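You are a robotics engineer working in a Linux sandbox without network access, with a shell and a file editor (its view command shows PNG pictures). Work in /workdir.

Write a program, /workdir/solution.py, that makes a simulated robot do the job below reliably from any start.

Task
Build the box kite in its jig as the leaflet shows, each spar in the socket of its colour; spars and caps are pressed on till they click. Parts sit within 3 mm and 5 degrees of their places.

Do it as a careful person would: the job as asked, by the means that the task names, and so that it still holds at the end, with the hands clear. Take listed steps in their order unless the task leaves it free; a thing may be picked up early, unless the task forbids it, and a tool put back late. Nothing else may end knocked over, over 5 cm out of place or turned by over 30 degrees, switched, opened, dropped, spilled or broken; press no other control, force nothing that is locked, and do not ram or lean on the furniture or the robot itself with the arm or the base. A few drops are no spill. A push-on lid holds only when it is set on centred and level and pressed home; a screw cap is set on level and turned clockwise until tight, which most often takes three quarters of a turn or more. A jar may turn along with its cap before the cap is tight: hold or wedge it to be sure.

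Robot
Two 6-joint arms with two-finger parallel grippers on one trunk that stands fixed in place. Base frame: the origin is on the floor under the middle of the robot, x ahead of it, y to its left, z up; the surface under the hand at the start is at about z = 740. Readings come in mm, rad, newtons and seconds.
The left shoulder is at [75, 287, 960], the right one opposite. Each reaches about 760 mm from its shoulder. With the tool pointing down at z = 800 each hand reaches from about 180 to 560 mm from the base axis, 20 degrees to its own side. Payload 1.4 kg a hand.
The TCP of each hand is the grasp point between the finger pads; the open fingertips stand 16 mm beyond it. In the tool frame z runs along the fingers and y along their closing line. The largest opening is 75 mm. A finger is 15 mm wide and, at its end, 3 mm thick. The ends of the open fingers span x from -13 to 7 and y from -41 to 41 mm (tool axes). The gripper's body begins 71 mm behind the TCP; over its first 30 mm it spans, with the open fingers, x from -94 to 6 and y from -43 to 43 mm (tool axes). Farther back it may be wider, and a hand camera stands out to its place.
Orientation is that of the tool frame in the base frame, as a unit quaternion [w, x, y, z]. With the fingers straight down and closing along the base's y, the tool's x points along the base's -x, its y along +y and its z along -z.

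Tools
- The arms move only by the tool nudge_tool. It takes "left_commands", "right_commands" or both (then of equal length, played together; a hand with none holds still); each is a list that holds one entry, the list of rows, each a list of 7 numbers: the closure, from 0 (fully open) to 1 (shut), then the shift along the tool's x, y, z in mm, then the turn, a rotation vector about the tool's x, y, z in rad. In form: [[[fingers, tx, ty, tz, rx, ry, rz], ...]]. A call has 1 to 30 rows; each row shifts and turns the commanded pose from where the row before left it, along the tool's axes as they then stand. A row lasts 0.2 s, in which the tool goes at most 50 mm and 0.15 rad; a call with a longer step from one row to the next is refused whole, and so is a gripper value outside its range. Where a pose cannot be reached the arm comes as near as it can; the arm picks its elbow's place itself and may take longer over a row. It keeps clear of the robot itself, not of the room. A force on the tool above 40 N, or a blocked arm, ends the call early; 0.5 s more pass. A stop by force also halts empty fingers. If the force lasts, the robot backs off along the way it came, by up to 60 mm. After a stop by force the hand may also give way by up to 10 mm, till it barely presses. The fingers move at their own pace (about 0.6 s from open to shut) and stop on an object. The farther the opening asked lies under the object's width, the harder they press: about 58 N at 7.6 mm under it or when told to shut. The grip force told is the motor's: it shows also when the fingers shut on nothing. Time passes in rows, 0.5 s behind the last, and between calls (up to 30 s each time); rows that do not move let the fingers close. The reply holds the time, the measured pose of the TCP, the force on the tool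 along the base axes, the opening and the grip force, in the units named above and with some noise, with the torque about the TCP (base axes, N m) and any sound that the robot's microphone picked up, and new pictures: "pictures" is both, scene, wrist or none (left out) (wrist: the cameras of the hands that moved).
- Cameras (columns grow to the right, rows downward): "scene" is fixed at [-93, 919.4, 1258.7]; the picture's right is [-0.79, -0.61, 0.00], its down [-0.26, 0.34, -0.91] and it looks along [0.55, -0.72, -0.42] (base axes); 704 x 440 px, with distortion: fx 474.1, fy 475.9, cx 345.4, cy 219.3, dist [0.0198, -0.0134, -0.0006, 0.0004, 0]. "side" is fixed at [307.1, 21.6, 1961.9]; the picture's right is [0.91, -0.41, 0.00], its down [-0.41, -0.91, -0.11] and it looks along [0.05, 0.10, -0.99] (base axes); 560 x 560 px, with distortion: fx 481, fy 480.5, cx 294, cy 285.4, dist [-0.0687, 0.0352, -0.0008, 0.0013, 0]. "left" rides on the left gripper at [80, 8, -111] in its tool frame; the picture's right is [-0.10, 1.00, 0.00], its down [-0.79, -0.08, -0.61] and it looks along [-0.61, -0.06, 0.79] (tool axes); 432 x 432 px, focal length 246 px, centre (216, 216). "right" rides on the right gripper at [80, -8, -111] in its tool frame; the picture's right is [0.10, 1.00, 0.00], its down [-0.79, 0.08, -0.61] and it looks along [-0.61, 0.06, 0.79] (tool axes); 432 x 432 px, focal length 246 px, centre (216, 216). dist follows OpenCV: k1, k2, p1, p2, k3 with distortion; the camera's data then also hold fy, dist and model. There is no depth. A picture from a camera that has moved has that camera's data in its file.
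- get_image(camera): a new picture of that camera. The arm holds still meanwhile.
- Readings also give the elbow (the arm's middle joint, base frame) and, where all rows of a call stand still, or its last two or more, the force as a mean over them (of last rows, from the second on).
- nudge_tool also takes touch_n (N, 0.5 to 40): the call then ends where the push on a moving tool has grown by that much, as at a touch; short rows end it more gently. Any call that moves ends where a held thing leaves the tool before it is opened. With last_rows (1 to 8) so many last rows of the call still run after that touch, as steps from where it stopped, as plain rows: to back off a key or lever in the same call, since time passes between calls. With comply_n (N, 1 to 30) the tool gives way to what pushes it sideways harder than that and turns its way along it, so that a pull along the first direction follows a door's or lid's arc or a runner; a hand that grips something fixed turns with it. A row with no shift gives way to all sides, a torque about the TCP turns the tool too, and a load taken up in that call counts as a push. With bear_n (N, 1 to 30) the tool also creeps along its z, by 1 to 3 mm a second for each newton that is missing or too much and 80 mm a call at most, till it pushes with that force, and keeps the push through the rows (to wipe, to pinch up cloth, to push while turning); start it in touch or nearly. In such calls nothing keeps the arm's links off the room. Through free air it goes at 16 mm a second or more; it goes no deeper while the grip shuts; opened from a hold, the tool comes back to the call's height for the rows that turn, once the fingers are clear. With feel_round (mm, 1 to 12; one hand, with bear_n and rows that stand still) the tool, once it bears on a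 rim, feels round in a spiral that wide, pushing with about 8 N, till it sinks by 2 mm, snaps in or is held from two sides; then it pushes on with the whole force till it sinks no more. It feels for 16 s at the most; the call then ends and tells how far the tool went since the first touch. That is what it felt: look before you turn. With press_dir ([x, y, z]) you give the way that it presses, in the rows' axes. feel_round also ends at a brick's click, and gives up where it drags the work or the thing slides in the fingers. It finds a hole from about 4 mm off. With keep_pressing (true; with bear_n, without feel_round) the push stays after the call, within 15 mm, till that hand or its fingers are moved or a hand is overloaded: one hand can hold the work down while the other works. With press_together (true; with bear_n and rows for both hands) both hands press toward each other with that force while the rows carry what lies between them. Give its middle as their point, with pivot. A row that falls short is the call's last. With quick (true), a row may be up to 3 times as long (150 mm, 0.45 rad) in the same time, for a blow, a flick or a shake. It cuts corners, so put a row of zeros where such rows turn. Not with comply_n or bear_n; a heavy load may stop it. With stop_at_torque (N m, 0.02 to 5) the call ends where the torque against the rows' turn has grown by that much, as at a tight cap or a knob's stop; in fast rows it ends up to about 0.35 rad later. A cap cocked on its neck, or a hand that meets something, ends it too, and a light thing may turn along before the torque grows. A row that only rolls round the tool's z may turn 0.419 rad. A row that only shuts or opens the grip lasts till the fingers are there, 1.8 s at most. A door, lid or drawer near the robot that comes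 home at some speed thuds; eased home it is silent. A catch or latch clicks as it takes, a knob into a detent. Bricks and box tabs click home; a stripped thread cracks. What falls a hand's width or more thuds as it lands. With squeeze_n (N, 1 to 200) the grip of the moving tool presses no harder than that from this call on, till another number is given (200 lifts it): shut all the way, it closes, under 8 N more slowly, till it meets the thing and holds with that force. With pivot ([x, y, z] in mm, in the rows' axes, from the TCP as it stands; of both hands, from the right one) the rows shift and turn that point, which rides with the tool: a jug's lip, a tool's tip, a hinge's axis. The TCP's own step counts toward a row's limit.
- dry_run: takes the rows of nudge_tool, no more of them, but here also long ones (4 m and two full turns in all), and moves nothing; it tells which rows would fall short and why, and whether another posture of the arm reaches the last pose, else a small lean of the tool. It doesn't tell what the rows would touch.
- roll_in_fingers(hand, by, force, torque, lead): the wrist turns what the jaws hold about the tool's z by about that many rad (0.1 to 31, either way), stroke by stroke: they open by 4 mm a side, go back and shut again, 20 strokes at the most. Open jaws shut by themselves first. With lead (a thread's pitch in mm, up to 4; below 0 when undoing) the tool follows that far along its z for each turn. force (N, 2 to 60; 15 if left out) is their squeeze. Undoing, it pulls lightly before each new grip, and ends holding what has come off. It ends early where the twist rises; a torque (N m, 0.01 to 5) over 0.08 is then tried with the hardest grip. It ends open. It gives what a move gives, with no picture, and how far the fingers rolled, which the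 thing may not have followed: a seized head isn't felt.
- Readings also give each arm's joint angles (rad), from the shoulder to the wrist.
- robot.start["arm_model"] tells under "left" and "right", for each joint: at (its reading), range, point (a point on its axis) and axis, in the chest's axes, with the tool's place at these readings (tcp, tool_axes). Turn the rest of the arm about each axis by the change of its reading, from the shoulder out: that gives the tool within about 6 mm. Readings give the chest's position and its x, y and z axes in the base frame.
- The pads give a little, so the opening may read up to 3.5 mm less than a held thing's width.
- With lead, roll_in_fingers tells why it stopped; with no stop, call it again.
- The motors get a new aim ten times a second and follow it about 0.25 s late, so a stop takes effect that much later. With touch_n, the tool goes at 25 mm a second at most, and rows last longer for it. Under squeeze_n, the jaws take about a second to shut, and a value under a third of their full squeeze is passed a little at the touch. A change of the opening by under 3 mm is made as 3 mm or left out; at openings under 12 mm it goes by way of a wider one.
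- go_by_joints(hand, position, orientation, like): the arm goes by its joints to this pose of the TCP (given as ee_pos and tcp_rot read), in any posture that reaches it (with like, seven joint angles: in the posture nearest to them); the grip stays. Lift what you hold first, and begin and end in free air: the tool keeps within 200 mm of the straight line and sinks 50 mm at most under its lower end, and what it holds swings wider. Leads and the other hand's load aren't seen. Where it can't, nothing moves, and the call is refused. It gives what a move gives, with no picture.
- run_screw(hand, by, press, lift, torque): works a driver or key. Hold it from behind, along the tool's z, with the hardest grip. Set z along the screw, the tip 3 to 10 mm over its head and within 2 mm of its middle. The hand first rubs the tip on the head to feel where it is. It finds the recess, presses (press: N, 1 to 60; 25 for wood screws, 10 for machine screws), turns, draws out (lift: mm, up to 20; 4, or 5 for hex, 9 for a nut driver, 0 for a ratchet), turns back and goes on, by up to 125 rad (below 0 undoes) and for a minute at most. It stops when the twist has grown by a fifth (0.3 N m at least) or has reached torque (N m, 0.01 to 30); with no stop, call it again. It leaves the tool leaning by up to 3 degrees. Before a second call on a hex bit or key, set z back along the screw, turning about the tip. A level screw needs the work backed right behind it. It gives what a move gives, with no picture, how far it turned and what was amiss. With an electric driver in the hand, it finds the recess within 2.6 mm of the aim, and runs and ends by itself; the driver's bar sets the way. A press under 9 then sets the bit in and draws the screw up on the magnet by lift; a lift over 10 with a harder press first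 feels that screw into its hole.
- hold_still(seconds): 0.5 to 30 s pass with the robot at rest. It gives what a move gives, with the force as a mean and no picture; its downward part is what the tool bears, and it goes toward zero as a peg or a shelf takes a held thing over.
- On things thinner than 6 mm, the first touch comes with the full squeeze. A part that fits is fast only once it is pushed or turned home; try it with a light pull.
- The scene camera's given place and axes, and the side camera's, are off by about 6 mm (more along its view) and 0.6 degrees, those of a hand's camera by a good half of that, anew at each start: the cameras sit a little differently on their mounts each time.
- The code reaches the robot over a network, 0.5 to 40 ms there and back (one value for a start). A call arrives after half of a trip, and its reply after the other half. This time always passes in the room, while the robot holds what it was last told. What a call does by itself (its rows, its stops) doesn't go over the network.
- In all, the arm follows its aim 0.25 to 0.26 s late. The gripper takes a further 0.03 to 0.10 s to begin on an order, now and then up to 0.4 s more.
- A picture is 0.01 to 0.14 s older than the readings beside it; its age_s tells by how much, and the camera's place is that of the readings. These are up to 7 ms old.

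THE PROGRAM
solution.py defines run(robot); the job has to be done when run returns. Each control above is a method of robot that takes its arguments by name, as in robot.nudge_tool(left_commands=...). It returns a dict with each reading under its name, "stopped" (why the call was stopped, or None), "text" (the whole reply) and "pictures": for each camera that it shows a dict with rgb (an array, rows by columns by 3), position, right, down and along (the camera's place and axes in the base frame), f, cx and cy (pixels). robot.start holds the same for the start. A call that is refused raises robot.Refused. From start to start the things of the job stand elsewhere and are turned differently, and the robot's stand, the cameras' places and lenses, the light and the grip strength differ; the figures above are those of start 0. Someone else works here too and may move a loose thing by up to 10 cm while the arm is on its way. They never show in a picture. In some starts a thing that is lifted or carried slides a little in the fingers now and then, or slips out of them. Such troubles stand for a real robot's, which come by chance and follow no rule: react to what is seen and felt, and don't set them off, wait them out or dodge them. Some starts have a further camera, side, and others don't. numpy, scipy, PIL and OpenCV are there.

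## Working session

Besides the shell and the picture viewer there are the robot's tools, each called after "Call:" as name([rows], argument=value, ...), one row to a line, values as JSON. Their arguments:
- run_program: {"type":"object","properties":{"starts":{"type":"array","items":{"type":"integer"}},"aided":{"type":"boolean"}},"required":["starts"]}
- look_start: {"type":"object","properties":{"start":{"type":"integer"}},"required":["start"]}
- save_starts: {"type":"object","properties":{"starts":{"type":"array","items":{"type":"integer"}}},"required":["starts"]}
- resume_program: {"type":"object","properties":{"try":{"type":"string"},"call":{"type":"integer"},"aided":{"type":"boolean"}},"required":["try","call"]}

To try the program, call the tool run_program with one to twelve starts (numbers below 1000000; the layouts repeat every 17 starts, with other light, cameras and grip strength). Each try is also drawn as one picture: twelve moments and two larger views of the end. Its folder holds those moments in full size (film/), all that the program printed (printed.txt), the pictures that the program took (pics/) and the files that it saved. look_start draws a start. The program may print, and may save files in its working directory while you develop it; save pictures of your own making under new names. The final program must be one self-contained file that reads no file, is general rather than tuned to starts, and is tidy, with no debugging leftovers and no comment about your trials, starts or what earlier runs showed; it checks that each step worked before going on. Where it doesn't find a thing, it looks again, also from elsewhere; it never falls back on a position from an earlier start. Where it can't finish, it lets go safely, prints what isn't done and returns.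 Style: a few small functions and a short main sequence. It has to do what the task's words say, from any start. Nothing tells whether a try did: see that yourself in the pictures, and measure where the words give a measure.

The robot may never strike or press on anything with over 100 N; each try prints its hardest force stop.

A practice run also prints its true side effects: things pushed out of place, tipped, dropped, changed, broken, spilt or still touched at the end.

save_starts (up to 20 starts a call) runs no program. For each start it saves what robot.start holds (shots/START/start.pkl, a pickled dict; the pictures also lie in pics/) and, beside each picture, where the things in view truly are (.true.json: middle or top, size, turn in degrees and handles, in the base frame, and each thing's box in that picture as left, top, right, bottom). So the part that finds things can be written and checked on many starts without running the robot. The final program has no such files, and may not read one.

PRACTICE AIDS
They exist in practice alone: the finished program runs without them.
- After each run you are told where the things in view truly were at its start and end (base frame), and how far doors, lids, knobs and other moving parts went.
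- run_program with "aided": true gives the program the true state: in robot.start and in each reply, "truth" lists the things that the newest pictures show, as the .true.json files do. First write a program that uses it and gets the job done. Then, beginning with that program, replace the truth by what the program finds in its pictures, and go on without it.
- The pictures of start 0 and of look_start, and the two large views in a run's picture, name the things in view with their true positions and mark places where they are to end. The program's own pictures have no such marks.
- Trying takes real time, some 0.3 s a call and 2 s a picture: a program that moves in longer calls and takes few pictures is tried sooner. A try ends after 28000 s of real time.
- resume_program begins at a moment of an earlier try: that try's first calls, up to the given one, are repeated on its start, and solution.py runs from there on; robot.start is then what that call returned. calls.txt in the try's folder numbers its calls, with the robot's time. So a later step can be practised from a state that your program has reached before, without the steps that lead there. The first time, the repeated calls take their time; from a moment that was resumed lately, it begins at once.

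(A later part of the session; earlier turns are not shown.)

```bash
cd /workdir; cat src/60_bench.py src/65_calibrate.py src/70_find.py
```

```text
# ---------------------------------------------------------------- moving about the bench

JOINT_REACH = np.array([500, 500, 400, 320, 320, 320.0])       # mm of travel that a rad counts for
RAISED = np.array([0, -0.25, 1.55, 1.3, 0, 0])                  # joint angles with the hand drawn up
BENT = 0.8                                                     # with a straighter elbow the readings are less true
BERTH = Thing('berth', [rod(170, 0, 60)])                       # where someone may have moved a loose cell to
MARGIN = 18.0                                                  # kept from everything while travelling


def travel_length(a, b):
    return norm((a - b) * JOINT_REACH, axis=-1)


class Bench:
    """The two arms and all that is known of the things round them."""

    def __init__(self, robot):
        self.robot, self.random = robot, np.random.default_rng(1)
        self.arms = [Arm(robot, side) for side in SIDES]
        self.jig = Thing('jig', jig_solids())
        self.parts = ([Part('spar', colour) for colour in CORNERS] + [Part('cell', 'red'), Part('cell', 'yellow')]
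                      + [Part(kind) for kind in ['cross'] + 4 * ['tube'] + 4 * ['cap']])
        self.furniture = {}

    def other(self, arm):
        return self.arms[arm is self.arms[0]]

    def missing(self):
        return [part for part in self.parts if part.pose is None]

    def loose(self, name=''):
        """The parts so named that are known to lie about."""
        return [part for part in self.parts if name in part.name and part.pose is not None and part.seat is None]

    def scene(self, without=()):
        """Everything whose pose is known."""
        for arm in self.arms:
            if arm.load:
                arm.load.pose = arm.tool @ arm.grip
        return [thing for thing in [TABLE, SHELF, self.jig, *self.parts, *self.furniture.values()]
                if thing.pose is not None and thing not in without]

    def clearance(self, arm, joints, gap, things):
        """How far the arm stays from itself and from each thing, for rows of joint angles."""
        middles, radii = arm.balls(joints, gap)
        links = link_poses(arm.base, joints)
        shoulder, elbow = place(links[1])[:, None], place(links[2])[:, None]
        off_axis = ((place(links[4]) - place(links[0])) * links[0][:, :3, 0]).sum(1)
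        hand = middles[:, radii < 25] - shoulder
        along = np.clip((hand * unit(elbow - shoulder)).sum(-1, keepdims=True), -60, UPPER_ARM)
        off_arm = (norm(hand - along * unit(elbow - shoulder), axis=-1) - radii[radii < 25]).min(1)
        gaps = [np.minimum(off_arm - 45, off_axis - 70)]
        for thing in things:
            far = np.broadcast_to(radii + 35, middles.shape[:2]).ravel()
            gaps.append((thing.distance(middles.reshape(-1, 3), far).reshape(middles.shape[:2]) - radii).min(1))
        return np.minimum(gaps, 35)

    def part_clearance(self, part, poses, things):
        """For poses of a part, how far it stays from the things."""
        points = apply(poses, part.skin)
        return np.min([thing.distance(points.reshape(-1, 3), 35).reshape(points.shape[:2]).min(1) for thing in things], 0)

    def route(self, arm, start, goal, things, margin, patience):
        """Joint angles to go through in straight lines, found by growing paths from both ends."""
        def room(joints):
            gaps = self.clearance(arm, joints, max(arm.gap, arm.opening), things).min(0)
            if arm.load:
                poses = link_poses(arm.base, joints)[-1] @ arm.grip
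                gaps = np.minimum(gaps, self.part_clearance(arm.load, poses, things + [SHOULDERS]))
            return gaps

        def advance(a, b):
            path = np.linspace(a, b, int(travel_length(a, b) / 12) + 2)
            needed = np.minimum(ends[0] + 0.1 * travel_length(path, start), ends[1] + 0.1 * travel_length(path, goal))
            tight = room(path) < np.minimum(needed, margin)
            return path[tight.argmax() * 2 // 3] if tight.any() else b

        ends, trees = room(np.array([start, goal])) - 3, ([[start]], [[goal]])
        for attempt in range(patience):
            near, far = trees[attempt % 2], trees[1 - attempt % 2]
            path = near[self.random.integers(len(near))]
            if attempt:
                lure = path[-1] + self.random.random() * (RAISED - path[-1]) * (0, 1, 1, 1, 0.5, 0.5)
                lure += self.random.normal(0, 0.5 * self.random.random(), 6)
                path = path + [advance(path[-1], np.clip(lure, JOINT_LOW + 0.1, JOINT_HIGH - 0.1))]
                if travel_length(path[-1], path[-2]) < 15:
                    continue
                near.append(path)
            rest = min(far, key=lambda other: travel_length(other[-1], path[-1]) * self.random.uniform(1, 2))
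            if advance(path[-1], rest[-1]) is rest[-1]:
                stops, short = (rest + path[::-1] if attempt % 2 else path + rest[::-1]), [start]
                while len(stops) > 1:
                    skip = max(k for k in range(1, len(stops)) if k == 1 or advance(stops[0], stops[k]) is stops[k])
                    stops = stops[skip:]
                    short.append(stops[0])
                return short
        raise NoWay('the %s arm finds no free way' % arm.side)

    def travel(self, arm, goal, patience=400):
        """Takes an arm to these joint angles, round everything; more widely if the robot balks at the way."""
        other = self.other(arm)
        things = self.scene([arm.load]) + other.body(other.joints, other.gap)
        for margin in (MARGIN, MARGIN + 8, MARGIN + 15):
            stops = self.route(arm, arm.joints, goal, things, margin, patience)
            with contextlib.suppress(NoWay):
                for a, b in zip(stops, stops[1:]):
                    arm.glide(eased(a, b, int(travel_length(a, b) / 30) + 3))
                return
        raise NoWay('the %s arm cannot go there' % arm.side)

    def park(self, arm):
        goal = RAISED + (0.9 * SIDES[arm.side], 0, 0, 0, 0, 0)
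        if travel_length(arm.joints, goal) > 30:
            self.travel(arm, goal)

    def look(self, arm, joints=None):
        """A picture from a hand, after going to these joint angles."""
        if joints is not None:
            self.travel(arm, joints)
        arm.send([arm.command], pictures='wrist')
        self.other(arm).note(arm.reply)
        return View(arm, arm.reply['pictures'][arm.side], self.arms)

    def viewpoints(self, arm, target, distances, roll=0.5, through=()):
        """Random joint angles, clear of everything, from which the hand's camera sees a point; and its places."""
        def spread(low, high):
            return self.random.uniform(low, high, 4000)

        bearing = np.arctan2(*(target - place(arm.base))[1::-1])
        spots = place(arm.mount) + spread(*distances)[:, None] * unit(np.c_[spread(-0.45, -0.2), spread(-0.3, 0.3),
                                                                            spread(1, 1)])
        tools = (shift(*target) @ turn('z', bearing + spread(-1.6, 1.6)) @ turn('y', np.pi - spread(-0.5, 1.4))
                 @ turn('z', spread(-roll, roll)) @ shift(*-spots.T))
        (joints, room), eyes, other = arm.reach(tools), place(tools @ arm.mount), self.other(arm)
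        good, robot = (room > 0.05) & (joints[:, 2] > BENT), other.body(other.joints, other.gap)
        for thing in self.scene(through) + robot:
            good[good] = ~thing.hides(target, eyes[good], 0.5)
        if good.any():
            berths = [BERTH.at(cell.pose) for cell in self.loose('cell') if cell.pose[2, 3] < SOCKET_Z]
            good[good] = self.clearance(arm, joints[good], OPEN, self.scene([arm.load]) + robot + berths).min(0) > 25
        return joints[good], eyes[good]

    def observe(self, arm, point, count, distances, through=(), others=()):
        """Pictures of a point, from directions that differ from each other and from those of other eyes."""
        joints, eyes = self.viewpoints(arm, point, distances, 0.9, through)
        merit, views = np.minimum(eyes[:, 2] - TABLE_Z - 180, 0) / 150 - norm(eyes - point, axis=1) / 400, []
        for _ in range(min(count + 15, len(joints))):
            sines = [norm(np.cross(unit(eyes - point), unit(eye - point)), axis=1)
                     for eye in [*others, *(place(view.camera) for view in views)]]
            worth = merit - travel_length(joints, arm.joints) / 2500 + (np.min(sines, 0) if sines else 0)
            goal = joints[worth.argmax()]
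            try:
                self.travel(arm, goal, patience=25)
                views.append(self.look(arm))
            except NoWay:
                merit -= travel_length(joints, goal) < 350
            if len(views) == count:
                break
        return views
# ---------------------------------------------------------------- learning the arms' errors

# for the left hand: its bearing from the shoulder, its heading, how far out it is, its lean
SURVEY = [(0.7, 0.3, 230, -0.2), (0.4, 0.1, 330, 0.2), (0.2, 1.0, 260, -0.1), (0, 0, 200, -0.15),
          (-0.1, -0.6, 330, 0.15), (-0.5, 0.3, 340, 0.2), (-0.7, -0.7, 240, -0.2), (-1.1, -0.4, 300, -0.2),
          (-0.8, -0.2, 400, 0.3), (-0.7, -1.2, 370, 0.1)]


def survey(bench, scatter=0.0):
    """Pictures of the whole table, taken from high above its near edge."""
    views = []
    for arm in bench.arms:
        bench.park(bench.other(arm))
        arm.opening, sign = OPEN, SIDES[arm.side]
        for bearing, heading, out, lean in bench.random.normal(SURVEY, scatter * np.array([0.15, 0.2, 20, 0.1])):
            tool = (arm.base @ turn('z', sign * bearing) @ shift(out, 0, 90)
                    @ turn('z', sign * (heading - bearing)) @ turn('y', np.pi - lean))
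            joints = np.clip(arm.reach(shift(z=[0, 25, 50]) @ tool)[0], JOINT_LOW + 0.1, JOINT_HIGH - 0.1)
            clear = bench.clearance(arm, joints, OPEN, bench.scene()).min(0) > MARGIN
            if clear.any():
                views.append(bench.look(arm, joints[clear][0]))
    return views


def calibrate_camera(arm, views):
    """Finds the camera's colour cast and its place on the hand from how it sees the grey fingers."""
    view = copy.copy(next(view for view in views if view.arm is arm))
    view.rgb = np.uint8(np.percentile([each.rgb for each in views if each.arm is arm], 60, axis=0))
    view.lab = cv2.cvtColor(np.float32(view.rgb) / 255, cv2.COLOR_RGB2Lab)
    column, row = view.project(apply(view.tool, (-10, 0, -85)))[0].astype(int)
    grey = view.rgb[row - 30:row + 30, column - 60:column + 60].mean((0, 1))
    arm.cast = grey / grey.mean()
    view.refresh()
    view.robot = []
    fingers = Thing('fingers', [Solid((solid.corners + (0, OPEN / 2, 0)) * (1, sign, 1), 'black')
                                for solid in FINGER.solids for sign in (1, -1)] + PALM.solids, view.tool)
    fit([(fingers, view.camera, (2, 2, 5, 0.004, 0.004, 0.004))], [view], [], reach=24, slack=0.01)
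    arm.mount = inv(fingers.pose) @ view.camera
    arm.mount_guess = arm.mount, np.linalg.cholesky(fingers.doubt + np.diag([0.04] * 3 + [1e-6] * 3))


def sight_jig(bench, view, off):
    """The jig, which may be off by so much, as one view alone shows it; or None."""
    view.refresh()
    guesses = ([bench.jig.pose] if bench.jig.pose is not None else
               Evidence([view]).guesses(bench.jig, shift(z=SOCKET_Z) @ turn('z', np.arange(0, 6.28, 0.08)), 1, 6))
    for guess in guesses:
        jig = bench.jig.at(guess)
        fit([(jig, guess, np.repeat((off, off / 200), 3))], [view], bench.scene([bench.jig]), reach=off, slack=0.1)
        sockets = apply(jig.pose, [(x, y, 2) for x, y in CORNERS.values()])
        if jig.support > 0.5 and view.sees(sockets, bench.scene([bench.jig])).sum() >= 3:
            weights = inv(np.linalg.cholesky(jig.doubt + np.diag([0.06] * 3 + [4e-6] * 3)))
            return view, inv(view.camera) @ jig.pose, weights
    return None


def calibrate_arms(bench, views, off):
    """Finds the errors of both arms, and the jig's pose, with which all views of the jig agree best."""
    sightings = [sighting for sighting in (sight_jig(bench, view, off) for view in views) if sighting]
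    if {view.arm for view, _, _ in sightings} != set(bench.arms):
        raise Trouble('the jig is not seen by both hands')
    first = np.median([as_step(view.camera @ seen) for view, seen, _ in sightings], 0) * (1, 1, 0, 0, 0, 1)
    data = [list(map(np.array, zip(*[(*view.stances[arm][:2], seen, weights)
                                     for view, seen, weights in sightings if view.arm is arm]))) for arm in bench.arms]

    def misfit(values):
        bench.jig.pose = shift(z=SOCKET_Z) @ from_step(first + values[:6] * (50, 50, 0.01, 0.001, 0.001, 0.3))
        errors = [values]
        for arm, own, (readings, plays, seen, weights) in zip(bench.arms, values[7:].reshape(2, 4, 6), data):
            arm.offsets = own[0] * (0.008, 0.01, 0.01, 0.06, 0.03, 0.06)
            arm.base = (shift((WRIST + HAND[2]) * arm.offsets[3], 0, 10 * values[6]) @ arm.given_base
                        @ from_step(own[1] * (4, 3, 3, 0.003, 0.015, 0)))
            arm.sag = SAG * (1 + 0.5 * own[2])
            arm.mount = arm.mount_guess[0] @ from_step(arm.mount_guess[1] @ own[3])
            jigs = link_poses(arm.base, arm.true_joints(readings, plays))[-1] @ arm.mount @ seen
            errors.append(np.einsum('nij,nj->ni', weights, as_step(inv(bench.jig.pose) @ jigs)).ravel())
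        return np.concatenate(errors)

    left = misfit(least_squares(misfit, np.zeros(55), loss='soft_l1', f_scale=2, max_nfev=40).x)
    print('cal', [len(d[0]) for d in data], len(views), 'rms', np.sqrt((left[55:]**2).mean()).round(2), np.abs(left).max().round(1), as_step(bench.jig.pose).round(3), [np.degrees(arm.offsets).round(2) for arm in bench.arms])  # dev
    for view in views:
        view.refresh()


def close_views(bench, arm, count):
    """Pictures of the jig from postures that differ as much as they can."""
    bench.park(bench.other(arm))
    joints, _ = bench.viewpoints(arm, place(bench.jig.pose), (230, 400), roll=1.5)
    chosen = [arm.joints]
    for _ in range(count):
        chosen.append(joints[np.min([travel_length(joints, each) for each in chosen], 0).argmax()])
    views, chosen = [], chosen[1:]
    while chosen:
        views.append(bench.look(arm, chosen.pop(travel_length(np.array(chosen), arm.joints).argmin())))
    return views
# ---------------------------------------------------------------- finding things

def resting_poses(part):
    """The ways in which a part may stand or lie on the table, over the origin."""
    def lying(count, tilt=np.pi / 2):
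        return (shift(z=TABLE_Z + part.high[0] + 1) @ turn('z', np.linspace(0, 2 * np.pi, count, endpoint=False))
                @ turn('y', tilt) @ shift(z=-part.height / 2))

    if part.kind in FRAMES:
        return [shift(z=TABLE_Z) @ turn('z', np.linspace(0, np.pi / 2, 24, endpoint=False))]
    if part.kind == 'cap':
        return [lying(1, np.radians([90, 123]))]
    return [shift(z=[TABLE_Z + 8]), lying({'spar': 150, 'tube': 30}[part.kind])]


def nearest_views(bench, part, views, count):
    points = apply(part.pose, [point for point, _, _ in part.probes()])
    worth = [view.sees(points, bench.scene([part])).mean() / norm(place(view.camera) - part.middle) for view in views]
    return [views[k] for k in np.argsort(worth)[::-1][:count] if worth[k] > 0]


def refine(bench, part, views, off=4.0):
    """Fits a resting part, which may be off by so much, to the views."""
    tilt, yaw = {'spar': (0.04, 0.04), 'tube': (0.04, 0.1), 'cap': (0.15, 0.4)}.get(part.kind, (0.002, 0.06))
    part.support = 0.0
    if views:
        fit([(part, shift(*part.middle), (off, off, 1.3, tilt, tilt, yaw))], views, bench.scene(), reach=3 + off)


def best_fit(part, guesses, improve, favour):
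    """Gives the part the best of the poses that `improve` makes of the guesses; the first guess is favoured."""
    tries = []
    for part.pose in guesses:
        improve()
        tries.append((part.support + favour * (not tries), part.support, part.pose))
    _, part.support, part.pose = max(tries, key=lambda each: each[0])


def locate(bench, part, views, off=4.0):
    """Fits a resting part whose pose is roughly known.  A cap may lie or stand any way round."""
    refine(bench, part, views, off)
    if part.kind == 'cap':
        turns = turn('z', np.radians([0, 60, 120, 180, 240, 300, 0, 0])) @ turn('y', [1.8] * 6 + [0, np.pi])
        guesses = [part.pose, *shift(*part.middle) @ turns @ shift(z=-part.height / 2)]
        best_fit(part, guesses, lambda: refine(bench, part, views, 3.0), 0.02)


def find(bench, parts, evidence):
    """Gives poses to as many of these like parts, where they have none, as the evidence shows."""
    def accept(least):
        for support, pose, middle in sorted(found, key=lambda each: -each[0]):
            if missing and support > least and all(part in missing or norm(part.middle - middle) > 12 for part in parts):
                missing.pop().pose = pose
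        return not missing

    scout, found, missing = copy.copy(parts[0]), [], [part for part in parts if part.pose is None]
    enough, tabletop = 0.62 if scout.kind == 'tube' else 0.5, bench.furniture.get('tabletop')
    passable = ['rack', 'board'] + ['tabletop'] * (scout.kind in FRAMES)
    solid = bench.scene([TABLE] + [bench.furniture.get(name) for name in passable])
    for rests in resting_poses(scout):
        guesses = [] if accept(enough + 0.08) else evidence.guesses(scout, rests, 60, 6 if scout.kind == 'spar' else 3)
        guesses = [pose for pose in guesses if not tabletop or tabletop.inland(place(pose)) > -scout.height / 2 - 15]
        for pose in [pose for pose in guesses if bench.part_clearance(scout, pose[None], solid)[0] > -3][:15]:
            if not accept(enough + 0.08):
                scout.pose = pose
                views = nearest_views(bench, scout, evidence.views, 6)
                locate(bench, scout, views)
                found.append((scout.support * len(views) / (len(views) + 0.5), scout.pose, scout.middle))
    print('  find', scout.name, len(found), [(round(float(s), 2), m.round().astype(int).tolist()) for s, _, m in sorted(found, key=lambda each: -each[0])[:len(parts) + 1]])  # dev
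    accept(enough)


def find_holder(bench, name, solids, parts, views):
    """Adds the stand in which these parts stand in a row to the furniture."""
    feet = np.array([place(part.pose)[:2] for part in parts if part.pose[2, 2] > 0.9])
    if len(feet) > 1:
        along = np.linalg.svd(feet - feet.mean(0))[2][0]
        tries = [Thing(name, solids, shift(*feet.mean(0), TABLE_Z) @ turn('z', yaw - np.arctan2(*along)))
                 for yaw in (0, np.pi)]
        for holder in tries:
            fit([(holder, holder.pose, (4, 4, 0.5, 0.001, 0.001, 0.05))], views, bench.scene([bench.furniture.get(name)]))
        bench.furniture[name] = max(tries, key=lambda holder: holder.support)


def find_loose_parts(bench, views, kinds=tuple(KINDS)):
    """Looks in the views for all parts of these kinds whose pose isn't known."""
    names = dict.fromkeys(part.name for part in bench.missing() if part.kind in kinds)
    known = [part for part in bench.parts if part.pose is not None and (part.seat is not None or part.kind == 'cell')]
    evidence = names and Evidence(views, known)
    for name in names:
        find(bench, [part for part in bench.parts if part.name == name and part.seat is None], evidence)


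def take_stock(bench, views):
    """Checks the loose parts that are known, and finds the others, their stands and whatever else is on the table."""
    for part in bench.loose():
        refine(bench, part, nearest_views(bench, part, views, 8))
        if part.support < 0.5:
            print('  gone', part.name, part.middle.round(), round(part.support, 2))  # dev
            part.lose()
    find_loose_parts(bench, views, ['cell'])
    find_loose_parts(bench, views, ['spar', 'cross', 'tube'])
    for name, solids, kind in (('rack', rack_solids(), 'spar'), ('board', board_solids(), 'tube')):
        find_holder(bench, name, solids, bench.loose(kind), views)
    bench.furniture['tabletop'] = Tabletop(views, bench.scene([TABLE]))
    find_loose_parts(bench, views)
```

```bash
cd /workdir; cat src/75_planning.py src/90_main.py
```

```text
# ---------------------------------------------------------------- choosing how to hold a part

SPAR_TOP = HEIGHTS['spar'] - SOCKET_DEPTH
OPENINGS = {'spar': 30.0, 'cell': 24.0, 'tube': 34.0, 'cross': 30.0, 'cap': 38.0}
WIDTHS = {'spar': 7.4, 'cell': 1.2, 'tube': 13.6, 'cross': 10.0, 'cap': 15.1}
LIFTS = {'spar': 64.0, 'cell': 30.0, 'tube': 42.0, 'cross': 30.0, 'cap': 25.0}
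HOVER, THREADED, STAND_OFF = 35.0, 20.0, 45.0
TIGHT = 100.0                                                  # the cost of a move that may be finished but not planned
# the point on the part (x, y, z), the hand's heading and lean there, how far that point lies beyond the TCP
GRIPS = {
    'spar': (0, 0, (246, 220, 190, 150), 0, np.radians(range(20, 121, 10)), (4, 10)),
    'cell': (65, (-25, 0, 25), 60, (-np.pi / 2, np.pi / 2), np.radians(range(-20, 61, 10)), 4),
    'tube': (0, 0, 50, 0, np.radians(range(0, 121, 10)), 8),
    'cross': ((30, 45), 0, 8, (0, np.pi), np.radians(range(-20, 46, 5)), 9),
    'cap': (0, 0, 11, 0, np.radians(range(0, 131, 10)), 9),
    'rake': (65, (-45, -35, -20, 0, 20, 35, 45), 66, (-np.pi / 2, np.pi / 2), np.radians(range(30, 81, 10)), 6)}
Plan = collections.namedtuple('Plan', 'cost arm part hold seat')


def grips(part, use=None):
    """The tool's poses, in the part's frame, with which the part can be put on or put to another use."""
    x, y, z, heading, lean, depth = grid(*GRIPS[use or part.kind])
    holds = (turn('z', np.pi / 4 * (part.kind == 'cross')) @ shift(x, y, z) @ turn('z', heading)
             @ turn('y', np.pi - lean) @ shift(z=-depth))
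    balls, body = finger_balls(WIDTHS[part.kind]), part.at(np.eye(4))
    return holds[[(body.distance(apply(hold, balls[:, :3]), 10) - balls[:, 3]).min() > -2 for hold in holds]]


def symmetries(part):
    """The turns that leave a part as it is."""
    return turn('z', QUARTERS if part.kind in FRAMES else np.radians(range(0, 360, 10)))


def run_in(part, seat):
    """How far a part goes from its first touch to its seat."""
    return SOCKET_DEPTH if part.kind == 'spar' else SPAR_TOP - seat[2, 3]


def awkwardness(bench, arm, stages, gap, things):
    """How near each of many moves comes to joint limits and things; infinite if it can't be made.

    The stages are arrays of tool poses, one for each stage of the moves.
    """
    joints, room = arm.reach(np.array(stages))
    costs = (np.clip(1 - room / 0.25, 0, 1)**2 + 3 * np.maximum(BENT - joints[..., 2], 0)).max(0)
    costs += np.select([room.min(0) < -0.01, room.min(0) < 0.03], [np.inf, TIGHT])
    for stage in joints:
        left = np.isfinite(costs)
        if left.any():
            gaps = bench.clearance(arm, stage[left], gap, things)
            costs[left] += ((np.clip(1 - gaps / 15, 0, 1)**2).sum(0)
                            + np.select([gaps.min(0) < -3, gaps.min(0) < -0.5], [np.inf, TIGHT]))
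    return costs


def pick_costs(bench, arm, part, tools, things):
    """The cost of coming to each of the tool poses with open fingers and of lifting the part from there."""
    stages = [tools, tools @ shift(z=-STAND_OFF / 2), tools @ shift(z=-STAND_OFF)]
    others = [thing for thing in things if thing is not part]
    failures = sum(np.exp(-norm((tools - failed) * (2, 2, 2, 0.03), axis=(-2, -1))**2) for failed in part.failed_picks)
    return (awkwardness(bench, arm, stages, OPENINGS[part.kind], things) + failures
            + awkwardness(bench, arm, [shift(z=LIFTS[part.kind]) @ tools], OPENINGS[part.kind], others))


def place_costs(bench, arm, part, seat, holds):
    """For each symmetry and hold, the cost of putting a part on, and how far over its seat it is let go."""
    tools = bench.jig.pose @ seat @ symmetries(part)[:, None] @ holds
    gap, things, way = OPENINGS[part.kind], bench.scene([part]), run_in(part, seat)
    entering = awkwardness(bench, arm, [shift(z=way + HOVER) @ tools, shift(z=way) @ tools], gap, things)
    entering += np.arccos(-tools[..., 2, 2].clip(-1, 1)) * (part.kind in ('spar', 'cap'))
    best, slides = np.full(entering.shape, np.inf), np.zeros(entering.shape)
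    for slide in [*np.arange(way - THREADED, 10, -15), 0]:
        going, costs = np.isfinite(entering), entering + slide / 30
        lowered = shift(z=slide) @ tools[going]
        costs[going] += awkwardness(bench, arm, [lowered, lowered @ shift(z=-STAND_OFF)], gap, things)
        entering[np.isinf(costs)] = np.inf
        best, slides = np.minimum(best, costs), np.where(costs < best, slide, slides)
    return best, slides


def free_seats(bench, part, height):
    """The places at this height over the sockets where a part may still go."""
    spots = ([CORNERS[part.colour]] if part.kind == 'spar' else CORNERS.values() if part.kind in ('tube', 'cap')
             else [(0, 0)])
    taken = [tuple(place(each.seat)) for each in bench.parts if each.seat is not None]
    return [shift(x, y, height) for x, y in spots if (x, y, height) not in taken]


def cheapest(plans):
    return min((plan for plan in plans if plan.cost < TIGHT / 2), key=lambda plan: plan.cost, default=None)


def best_plan(bench, parts, height):
    """The least awkward way to take one of the parts straight to a seat, or None."""
    plans = []
    for arm, part in itertools.product(bench.arms, parts):
        holds = symmetries(part)[:, None] @ grips(part)
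        picks = pick_costs(bench, arm, part, part.pose @ holds, bench.scene())
        usable = np.flatnonzero(picks.min(0) < TIGHT)
        holds, picks = holds[picks.argmin(0)[usable], usable], picks.min(0)[usable]
        for seat in free_seats(bench, part, height) if len(usable) else []:
            costs = picks + place_costs(bench, arm, part, seat, holds)[0].min(0)
            costs -= norm(place(bench.jig.pose @ seat)[:2]) / 100             # far seats first
            plans.append(Plan(costs.min(), arm, part, holds[costs.argmin()], seat))
    return cheapest(plans)


def any_pick(bench, parts, things):
    """The least awkward way to pick up one of the parts, if only to lay it elsewhere, or None."""
    plans = []
    for arm, part in itertools.product(bench.arms, parts):
        holds = grips(part)
        if part.kind not in FRAMES:
            lean, roll = grid(np.radians(range(0, 360, 10)), np.radians(range(-60, 91, 30)) if part.kind == 'cap' else 0)
            holds = shift(z=part.height / 2) @ turn('y', lean) @ turn('z', roll) @ shift(z=-10)
        holds = np.concatenate(symmetries(part)[:, None] @ holds)
        costs = pick_costs(bench, arm, part, part.pose @ holds, things)
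        skew, slant = holds[:, 2, 1]**2, (part.pose @ holds)[:, 2, :2]**2
        costs += skew * (6.5 - 6 * skew) + slant @ (1, 8)
        plans.append(Plan(costs.min(), arm, part, holds[costs.argmin()], None))
    return cheapest(plans)


def release_pose(part, grip):
    """The pose, over the origin, in which a held part is best let go so as to lie on the table."""
    tilts = turn('y', np.radians([0] if part.kind in FRAMES else range(50, 131, 10)))
    poses = np.concatenate(tilts[:, None] @ symmetries(part)) @ shift(z=-part.height / 2)
    hand = np.vstack([finger_balls(OPENINGS[part.kind]), (0, 0, 0, 6) + np.vstack([PALM_BALLS, limb(*LIMBS[-1][1:])[1]])])
    tools = poses @ inv(grip)
    heights = -np.minimum(apply(poses, part.corners)[..., 2].min(1), (apply(tools, hand[:, :3])[..., 2] - hand[:, 3]).min(1))
    best = (heights / 10 + tools[:, 2, 2] - 0.5 * poses[:, 2, 2]).argmin()
    return shift(z=TABLE_Z + 0.5 + heights[best]) @ poses[best]


def better_place(bench, arm, things):
    """A pose on the table for the held part, from which it can be taken from above and stood up."""
    part, (x, y, yaw) = arm.load, bench.random.uniform((230, -450, 0), (620, 560, 2 * np.pi), (6000, 3)).T
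    spots, rest = shift(x, y) @ turn('z', yaw), release_pose(part, arm.grip)
    spots = spots[bench.furniture['tabletop'].inland(apply(spots @ rest, part.corners)).min(1) > (15 if part.kind in FRAMES else 40)]
    costs = pick_costs(bench, arm, part, spots @ rest @ inv(arm.grip), things)
    spots, costs = spots[costs < TIGHT][:800], costs[costs < TIGHT][:800]
    room = bench.part_clearance(part, spots @ rest, [thing for thing in things if thing is not TABLE])
    if not (room > 15).any():
        raise NoWay('there is no place to lay the %s' % part.name)
    tools = spots @ shift(z=TABLE_Z + 20) @ turn('y', np.pi - 0.8 * min(rest[2, 2], 0))
    again = [pick_costs(bench, each, part, tools @ turn('z', roll), things) + 3 * abs(roll) + (each.side == 'left')
             for each in bench.arms for roll in (0, -1.2, 1.2)]
    costs += np.minimum(np.min(again, 0), 10) + np.interp(room, (15, 16, 40), (TIGHT, 3, 0))
    print('  better', len(spots), costs.min().round(2), np.min(again, 0)[costs.argmin()].round(2), st(spots[costs.argmin()]), st(rest))  # dev
    return spots[costs.argmin()] @ rest


def rake_strokes(bench, cell, part):
    """Random free strokes of a cell set over a part: five poses of each, where the part ends, and the room left."""
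    def spread():
        return bench.random.uniform(-1, 1, 250000)

    inside, drags = np.c_[spread(), spread()] * (50 - part.height / 2), np.c_[400 * spread(), 200 * spread()**3]
    drags[::2] = drags[::2, ::-1]
    starts = shift(*part.middle[:2], TABLE_Z) @ turn('z', np.pi * spread()) @ shift(*-inside.T)
    ends = place(starts @ shift(*np.clip(inside, drags - 55, drags + 55).T, part.high[0]))
    room = 25.0 * np.any([norm((ends - place(arm.base))[:, :2], axis=1) < 680 for arm in bench.arms], 0)
    ground = np.stack(grid(MAP_X, MAP_Y, TABLE_Z + 3), -1)
    free = np.min([thing.distance(ground, 35) for thing in bench.scene([cell, part, TABLE])], 0).reshape(len(MAP_X), -1)
    rim = np.concatenate(apply(symmetries(cell), [(70, 70, 0)] + [(66, y, 0) for y in range(-44, 45, 22)]))
    for share in np.linspace(1, 0, 15):
        starts, ends, drags, room = (values[room > 7] for values in (starts, ends, drags, room))
        room = np.minimum(room, read_map(free, apply(starts @ shift(*(share * drags).T), rim)).min(1))
    starts, ends, drags, room = (values[room > 7][:3000] for values in (starts, ends, drags, room))
    return np.array([starts @ shift(*(share * drags).T) for share in np.linspace(0, 1, 5)]), ends, room


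def rake_plan(bench, part, things):
    """How a loose cell can draw a part to where a hand gets at it among the things; or None.

    The plan's seat is the cell's first and last pose on the table.
    """
    plans = []
    for cell in bench.loose('cell'):
        strokes, ends, room = rake_strokes(bench, cell, part)
        pinches = [pick_costs(bench, arm, part, shift(*ends.T) @ turn('z', np.arctan2(*(ends - place(arm.base)).T[1::-1]))
                              @ shift(10) @ turn('y', np.pi - lean) @ shift(z=-10), things)
                   for arm in bench.arms for lean in (0.2, 0.45, 0.6, 0.7, 0.8)]
        worth = np.min(pinches, 0) - room / 6 + np.interp(cell.distance(ends, 60), (15, 16, 60), (TIGHT, 3, 0))
        best = np.argsort(worth)[:min((worth < TIGHT / 2).sum(), 400)]
        poses = np.array([shift(z=HOVER) @ strokes[0, best], *strokes[:, best], shift(z=HOVER) @ strokes[-1, best]])
        holds = symmetries(cell)[:, None] @ grips(cell, 'rake')
        print('  rake', cell.name, len(ends), len(best))  # dev
        for arm in bench.arms if len(best) else []:
            picks = pick_costs(bench, arm, cell, cell.pose @ holds, bench.scene())
            for k in np.flatnonzero(picks.min(0) < TIGHT):
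                costs = worth[best] + awkwardness(bench, arm, poses @ holds[0, k], 0, bench.scene([cell, part]))
                side = picks[:, k].argmin()
                stroke = poses[[1, -2], costs.argmin()] @ inv(symmetries(cell)[side])
                plans.append(Plan(costs.min() + picks[side, k], arm, cell, holds[side, k], stroke))
    return cheapest(plans)
# ---------------------------------------------------------------- the job

# the leaflet's steps: which parts, and how high over the sockets' mouths they sit
STEPS = [('spar', -SOCKET_DEPTH), ('red cell', 0.0), ('tube', 75.0), ('yellow cell', 135.0), ('cross', 210.0),
         ('cap', 227.5)]


def search(bench):
    """Looks over the table anew and, for what is missing then, also from close by and from other sides."""
    views = survey(bench, scatter=1.0)
    take_stock(bench, views)
    if bench.missing() and all(part.kind != 'spar' for part in bench.missing()):
        for arm in bench.arms[::-1]:
            bench.park(bench.other(arm))
            for part in bench.missing()[:3]:
                anywhere = bench.random.uniform((250, -400), (750, 300))
                x, y = anywhere if part.last_seen is None else bench.random.normal(part.last_seen[:2], 70 * part.searches)
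                views += bench.observe(arm, np.array([x, y, TABLE_Z + 20]), 3, (250, 500), bench.parts + [bench.jig])
        take_stock(bench, views)
    for part in bench.missing():
        part.searches += 1


def account_for_parts(bench):
    """Searches till every part is found or has been searched for three times."""
    while any(part.searches < 3 for part in bench.missing()):
        search(bench)


def get_ready(bench):
    """Learns the arms' errors and finds everything on the table."""
    for arm in bench.arms:
        arm.rest()
    wide = survey(bench)
    for arm in bench.arms:
        calibrate_camera(arm, wide)
    for off in (10, 5):
        calibrate_arms(bench, wide, off)
    take_stock(bench, wide)
    account_for_parts(bench)
    views = wide + [view for arm in bench.arms[::-1] for view in close_views(bench, arm, 8)]
    for off in (6, 3):
        calibrate_arms(bench, views, off)
    take_stock(bench, wide)
    mark('cal2', views)  # dev


def move_closer(bench, plan, things):
    print('relocate', plan.part.name, plan.arm.side, round(plan.cost, 2), plan.part.middle.round())  # dev
    pick(bench, plan.arm, plan.part, plan.hold)
    lay_down(bench, plan.arm, better_place(bench, plan.arm, [thing for thing in things if thing is not plan.part]))


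def secure(bench, part):
    """Brings a part nearer, if that can be done now and it would be hard to get at once the kite stands."""
    if part not in bench.loose():
        return True
    kite = Thing('kite', [block((-73, 73), (-73, 73), (0, 250))], bench.jig.pose)
    lasting = bench.scene(bench.loose()) + [kite]
    later = any_pick(bench, [part], lasting + [part])
    if not later or (part.kind == 'cap' and later.cost > 2):
        now = any_pick(bench, [part], bench.scene())
        print('  secure', part.name, part.middle.round(), now and round(now.cost, 1), later and round(later.cost, 1))  # dev
        if now and (not later or now.cost < later.cost + 0.5):
            move_closer(bench, now, bench.scene() + [kite])
        elif not later and part.kind == 'cap' and (plan := rake_plan(bench, part, lasting)):
            print('rake', plan.part.name, plan.arm.side, round(plan.cost, 2))  # dev
            rake(bench, plan, part)
        mark('secure %d' % len(DEV['marks']))  # dev
    return True


def build_in(bench, name, height):
    """Does the next thing towards one of the leaflet's steps.  Tells whether the step is done."""
    if all(part.seat is not None for part in bench.parts if name in part.name):
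        return True
    if plan := best_plan(bench, bench.loose(name), height):
        print(plan.part.name, plan.arm.side, round(plan.cost, 2), plan.part.middle.round(), place(plan.seat), place(plan.hold).round(), np.degrees(np.arccos(-plan.hold[2, 2])).round())  # dev
        pick(bench, plan.arm, plan.part, plan.hold)
        put_on(bench, plan.arm, plan.seat)
        confirm(bench, plan.arm, plan.part)
    elif plan := any_pick(bench, bench.loose(name), bench.scene()):
        move_closer(bench, plan, bench.scene())
    else:
        assert not DEV.get('stuck'), 'no plan'; DEV['stuck'] = True  # dev
        search(bench)
        raise Trouble('no %s is within reach' % name)
    mark('%s %d' % (name, len(DEV['marks'])))  # dev
    return False


def free_hands(bench):
    """Lays down what a hand still holds after some trouble."""
    for arm in bench.arms:
        if arm.load and arm.gap > EMPTY:
            bench.park(bench.other(arm))
            lay_down(bench, arm, better_place(bench, arm, bench.scene([arm.load])))
        elif arm.load:
            arm.load.pose = arm.tool @ arm.grip
            arm.load.lose()
            arm.load = None


def persist(bench, step, *details):
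    """Goes on with a step, through troubles, till it is done."""
    for _ in range(20):
        try:
            free_hands(bench)
            account_for_parts(bench)
            if step(bench, *details):
                return
        except Trouble as trouble:
            print('trouble:', trouble)
            DEV['troubles'] = DEV.get('troubles', 0) + 1; assert DEV['troubles'] < 9, 'troubles'  # dev
    raise Trouble('too many tries have failed')


def build(bench):
    for name, height in STEPS:
        for part in sorted(bench.loose(), key=lambda part: part.middle[0]):
            if name not in part.name:
                persist(bench, secure, part)
        persist(bench, build_in, name, height)


def finish(bench):
    """Empties the hands, draws them back, and says what isn't done."""
    for act, detail in [(free_hands, bench)] + [(bench.park, arm) for arm in bench.arms]:
        with contextlib.suppress(Trouble, bench.robot.Refused):
            act(detail)
    for part in bench.parts:
        if part.seat is None:
            print('not done: a %s is not built in' % part.name)
        elif part.kind in CLICKING and not part.clicked:
            print('not done: a %s was not heard to click' % part.name)


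def run(robot):
    bench = Bench(robot)
    try:
        get_ready(bench)
        build(bench)
    except (Trouble, robot.Refused) as trouble:
        print('giving up:', trouble)
    finish(bench)
```

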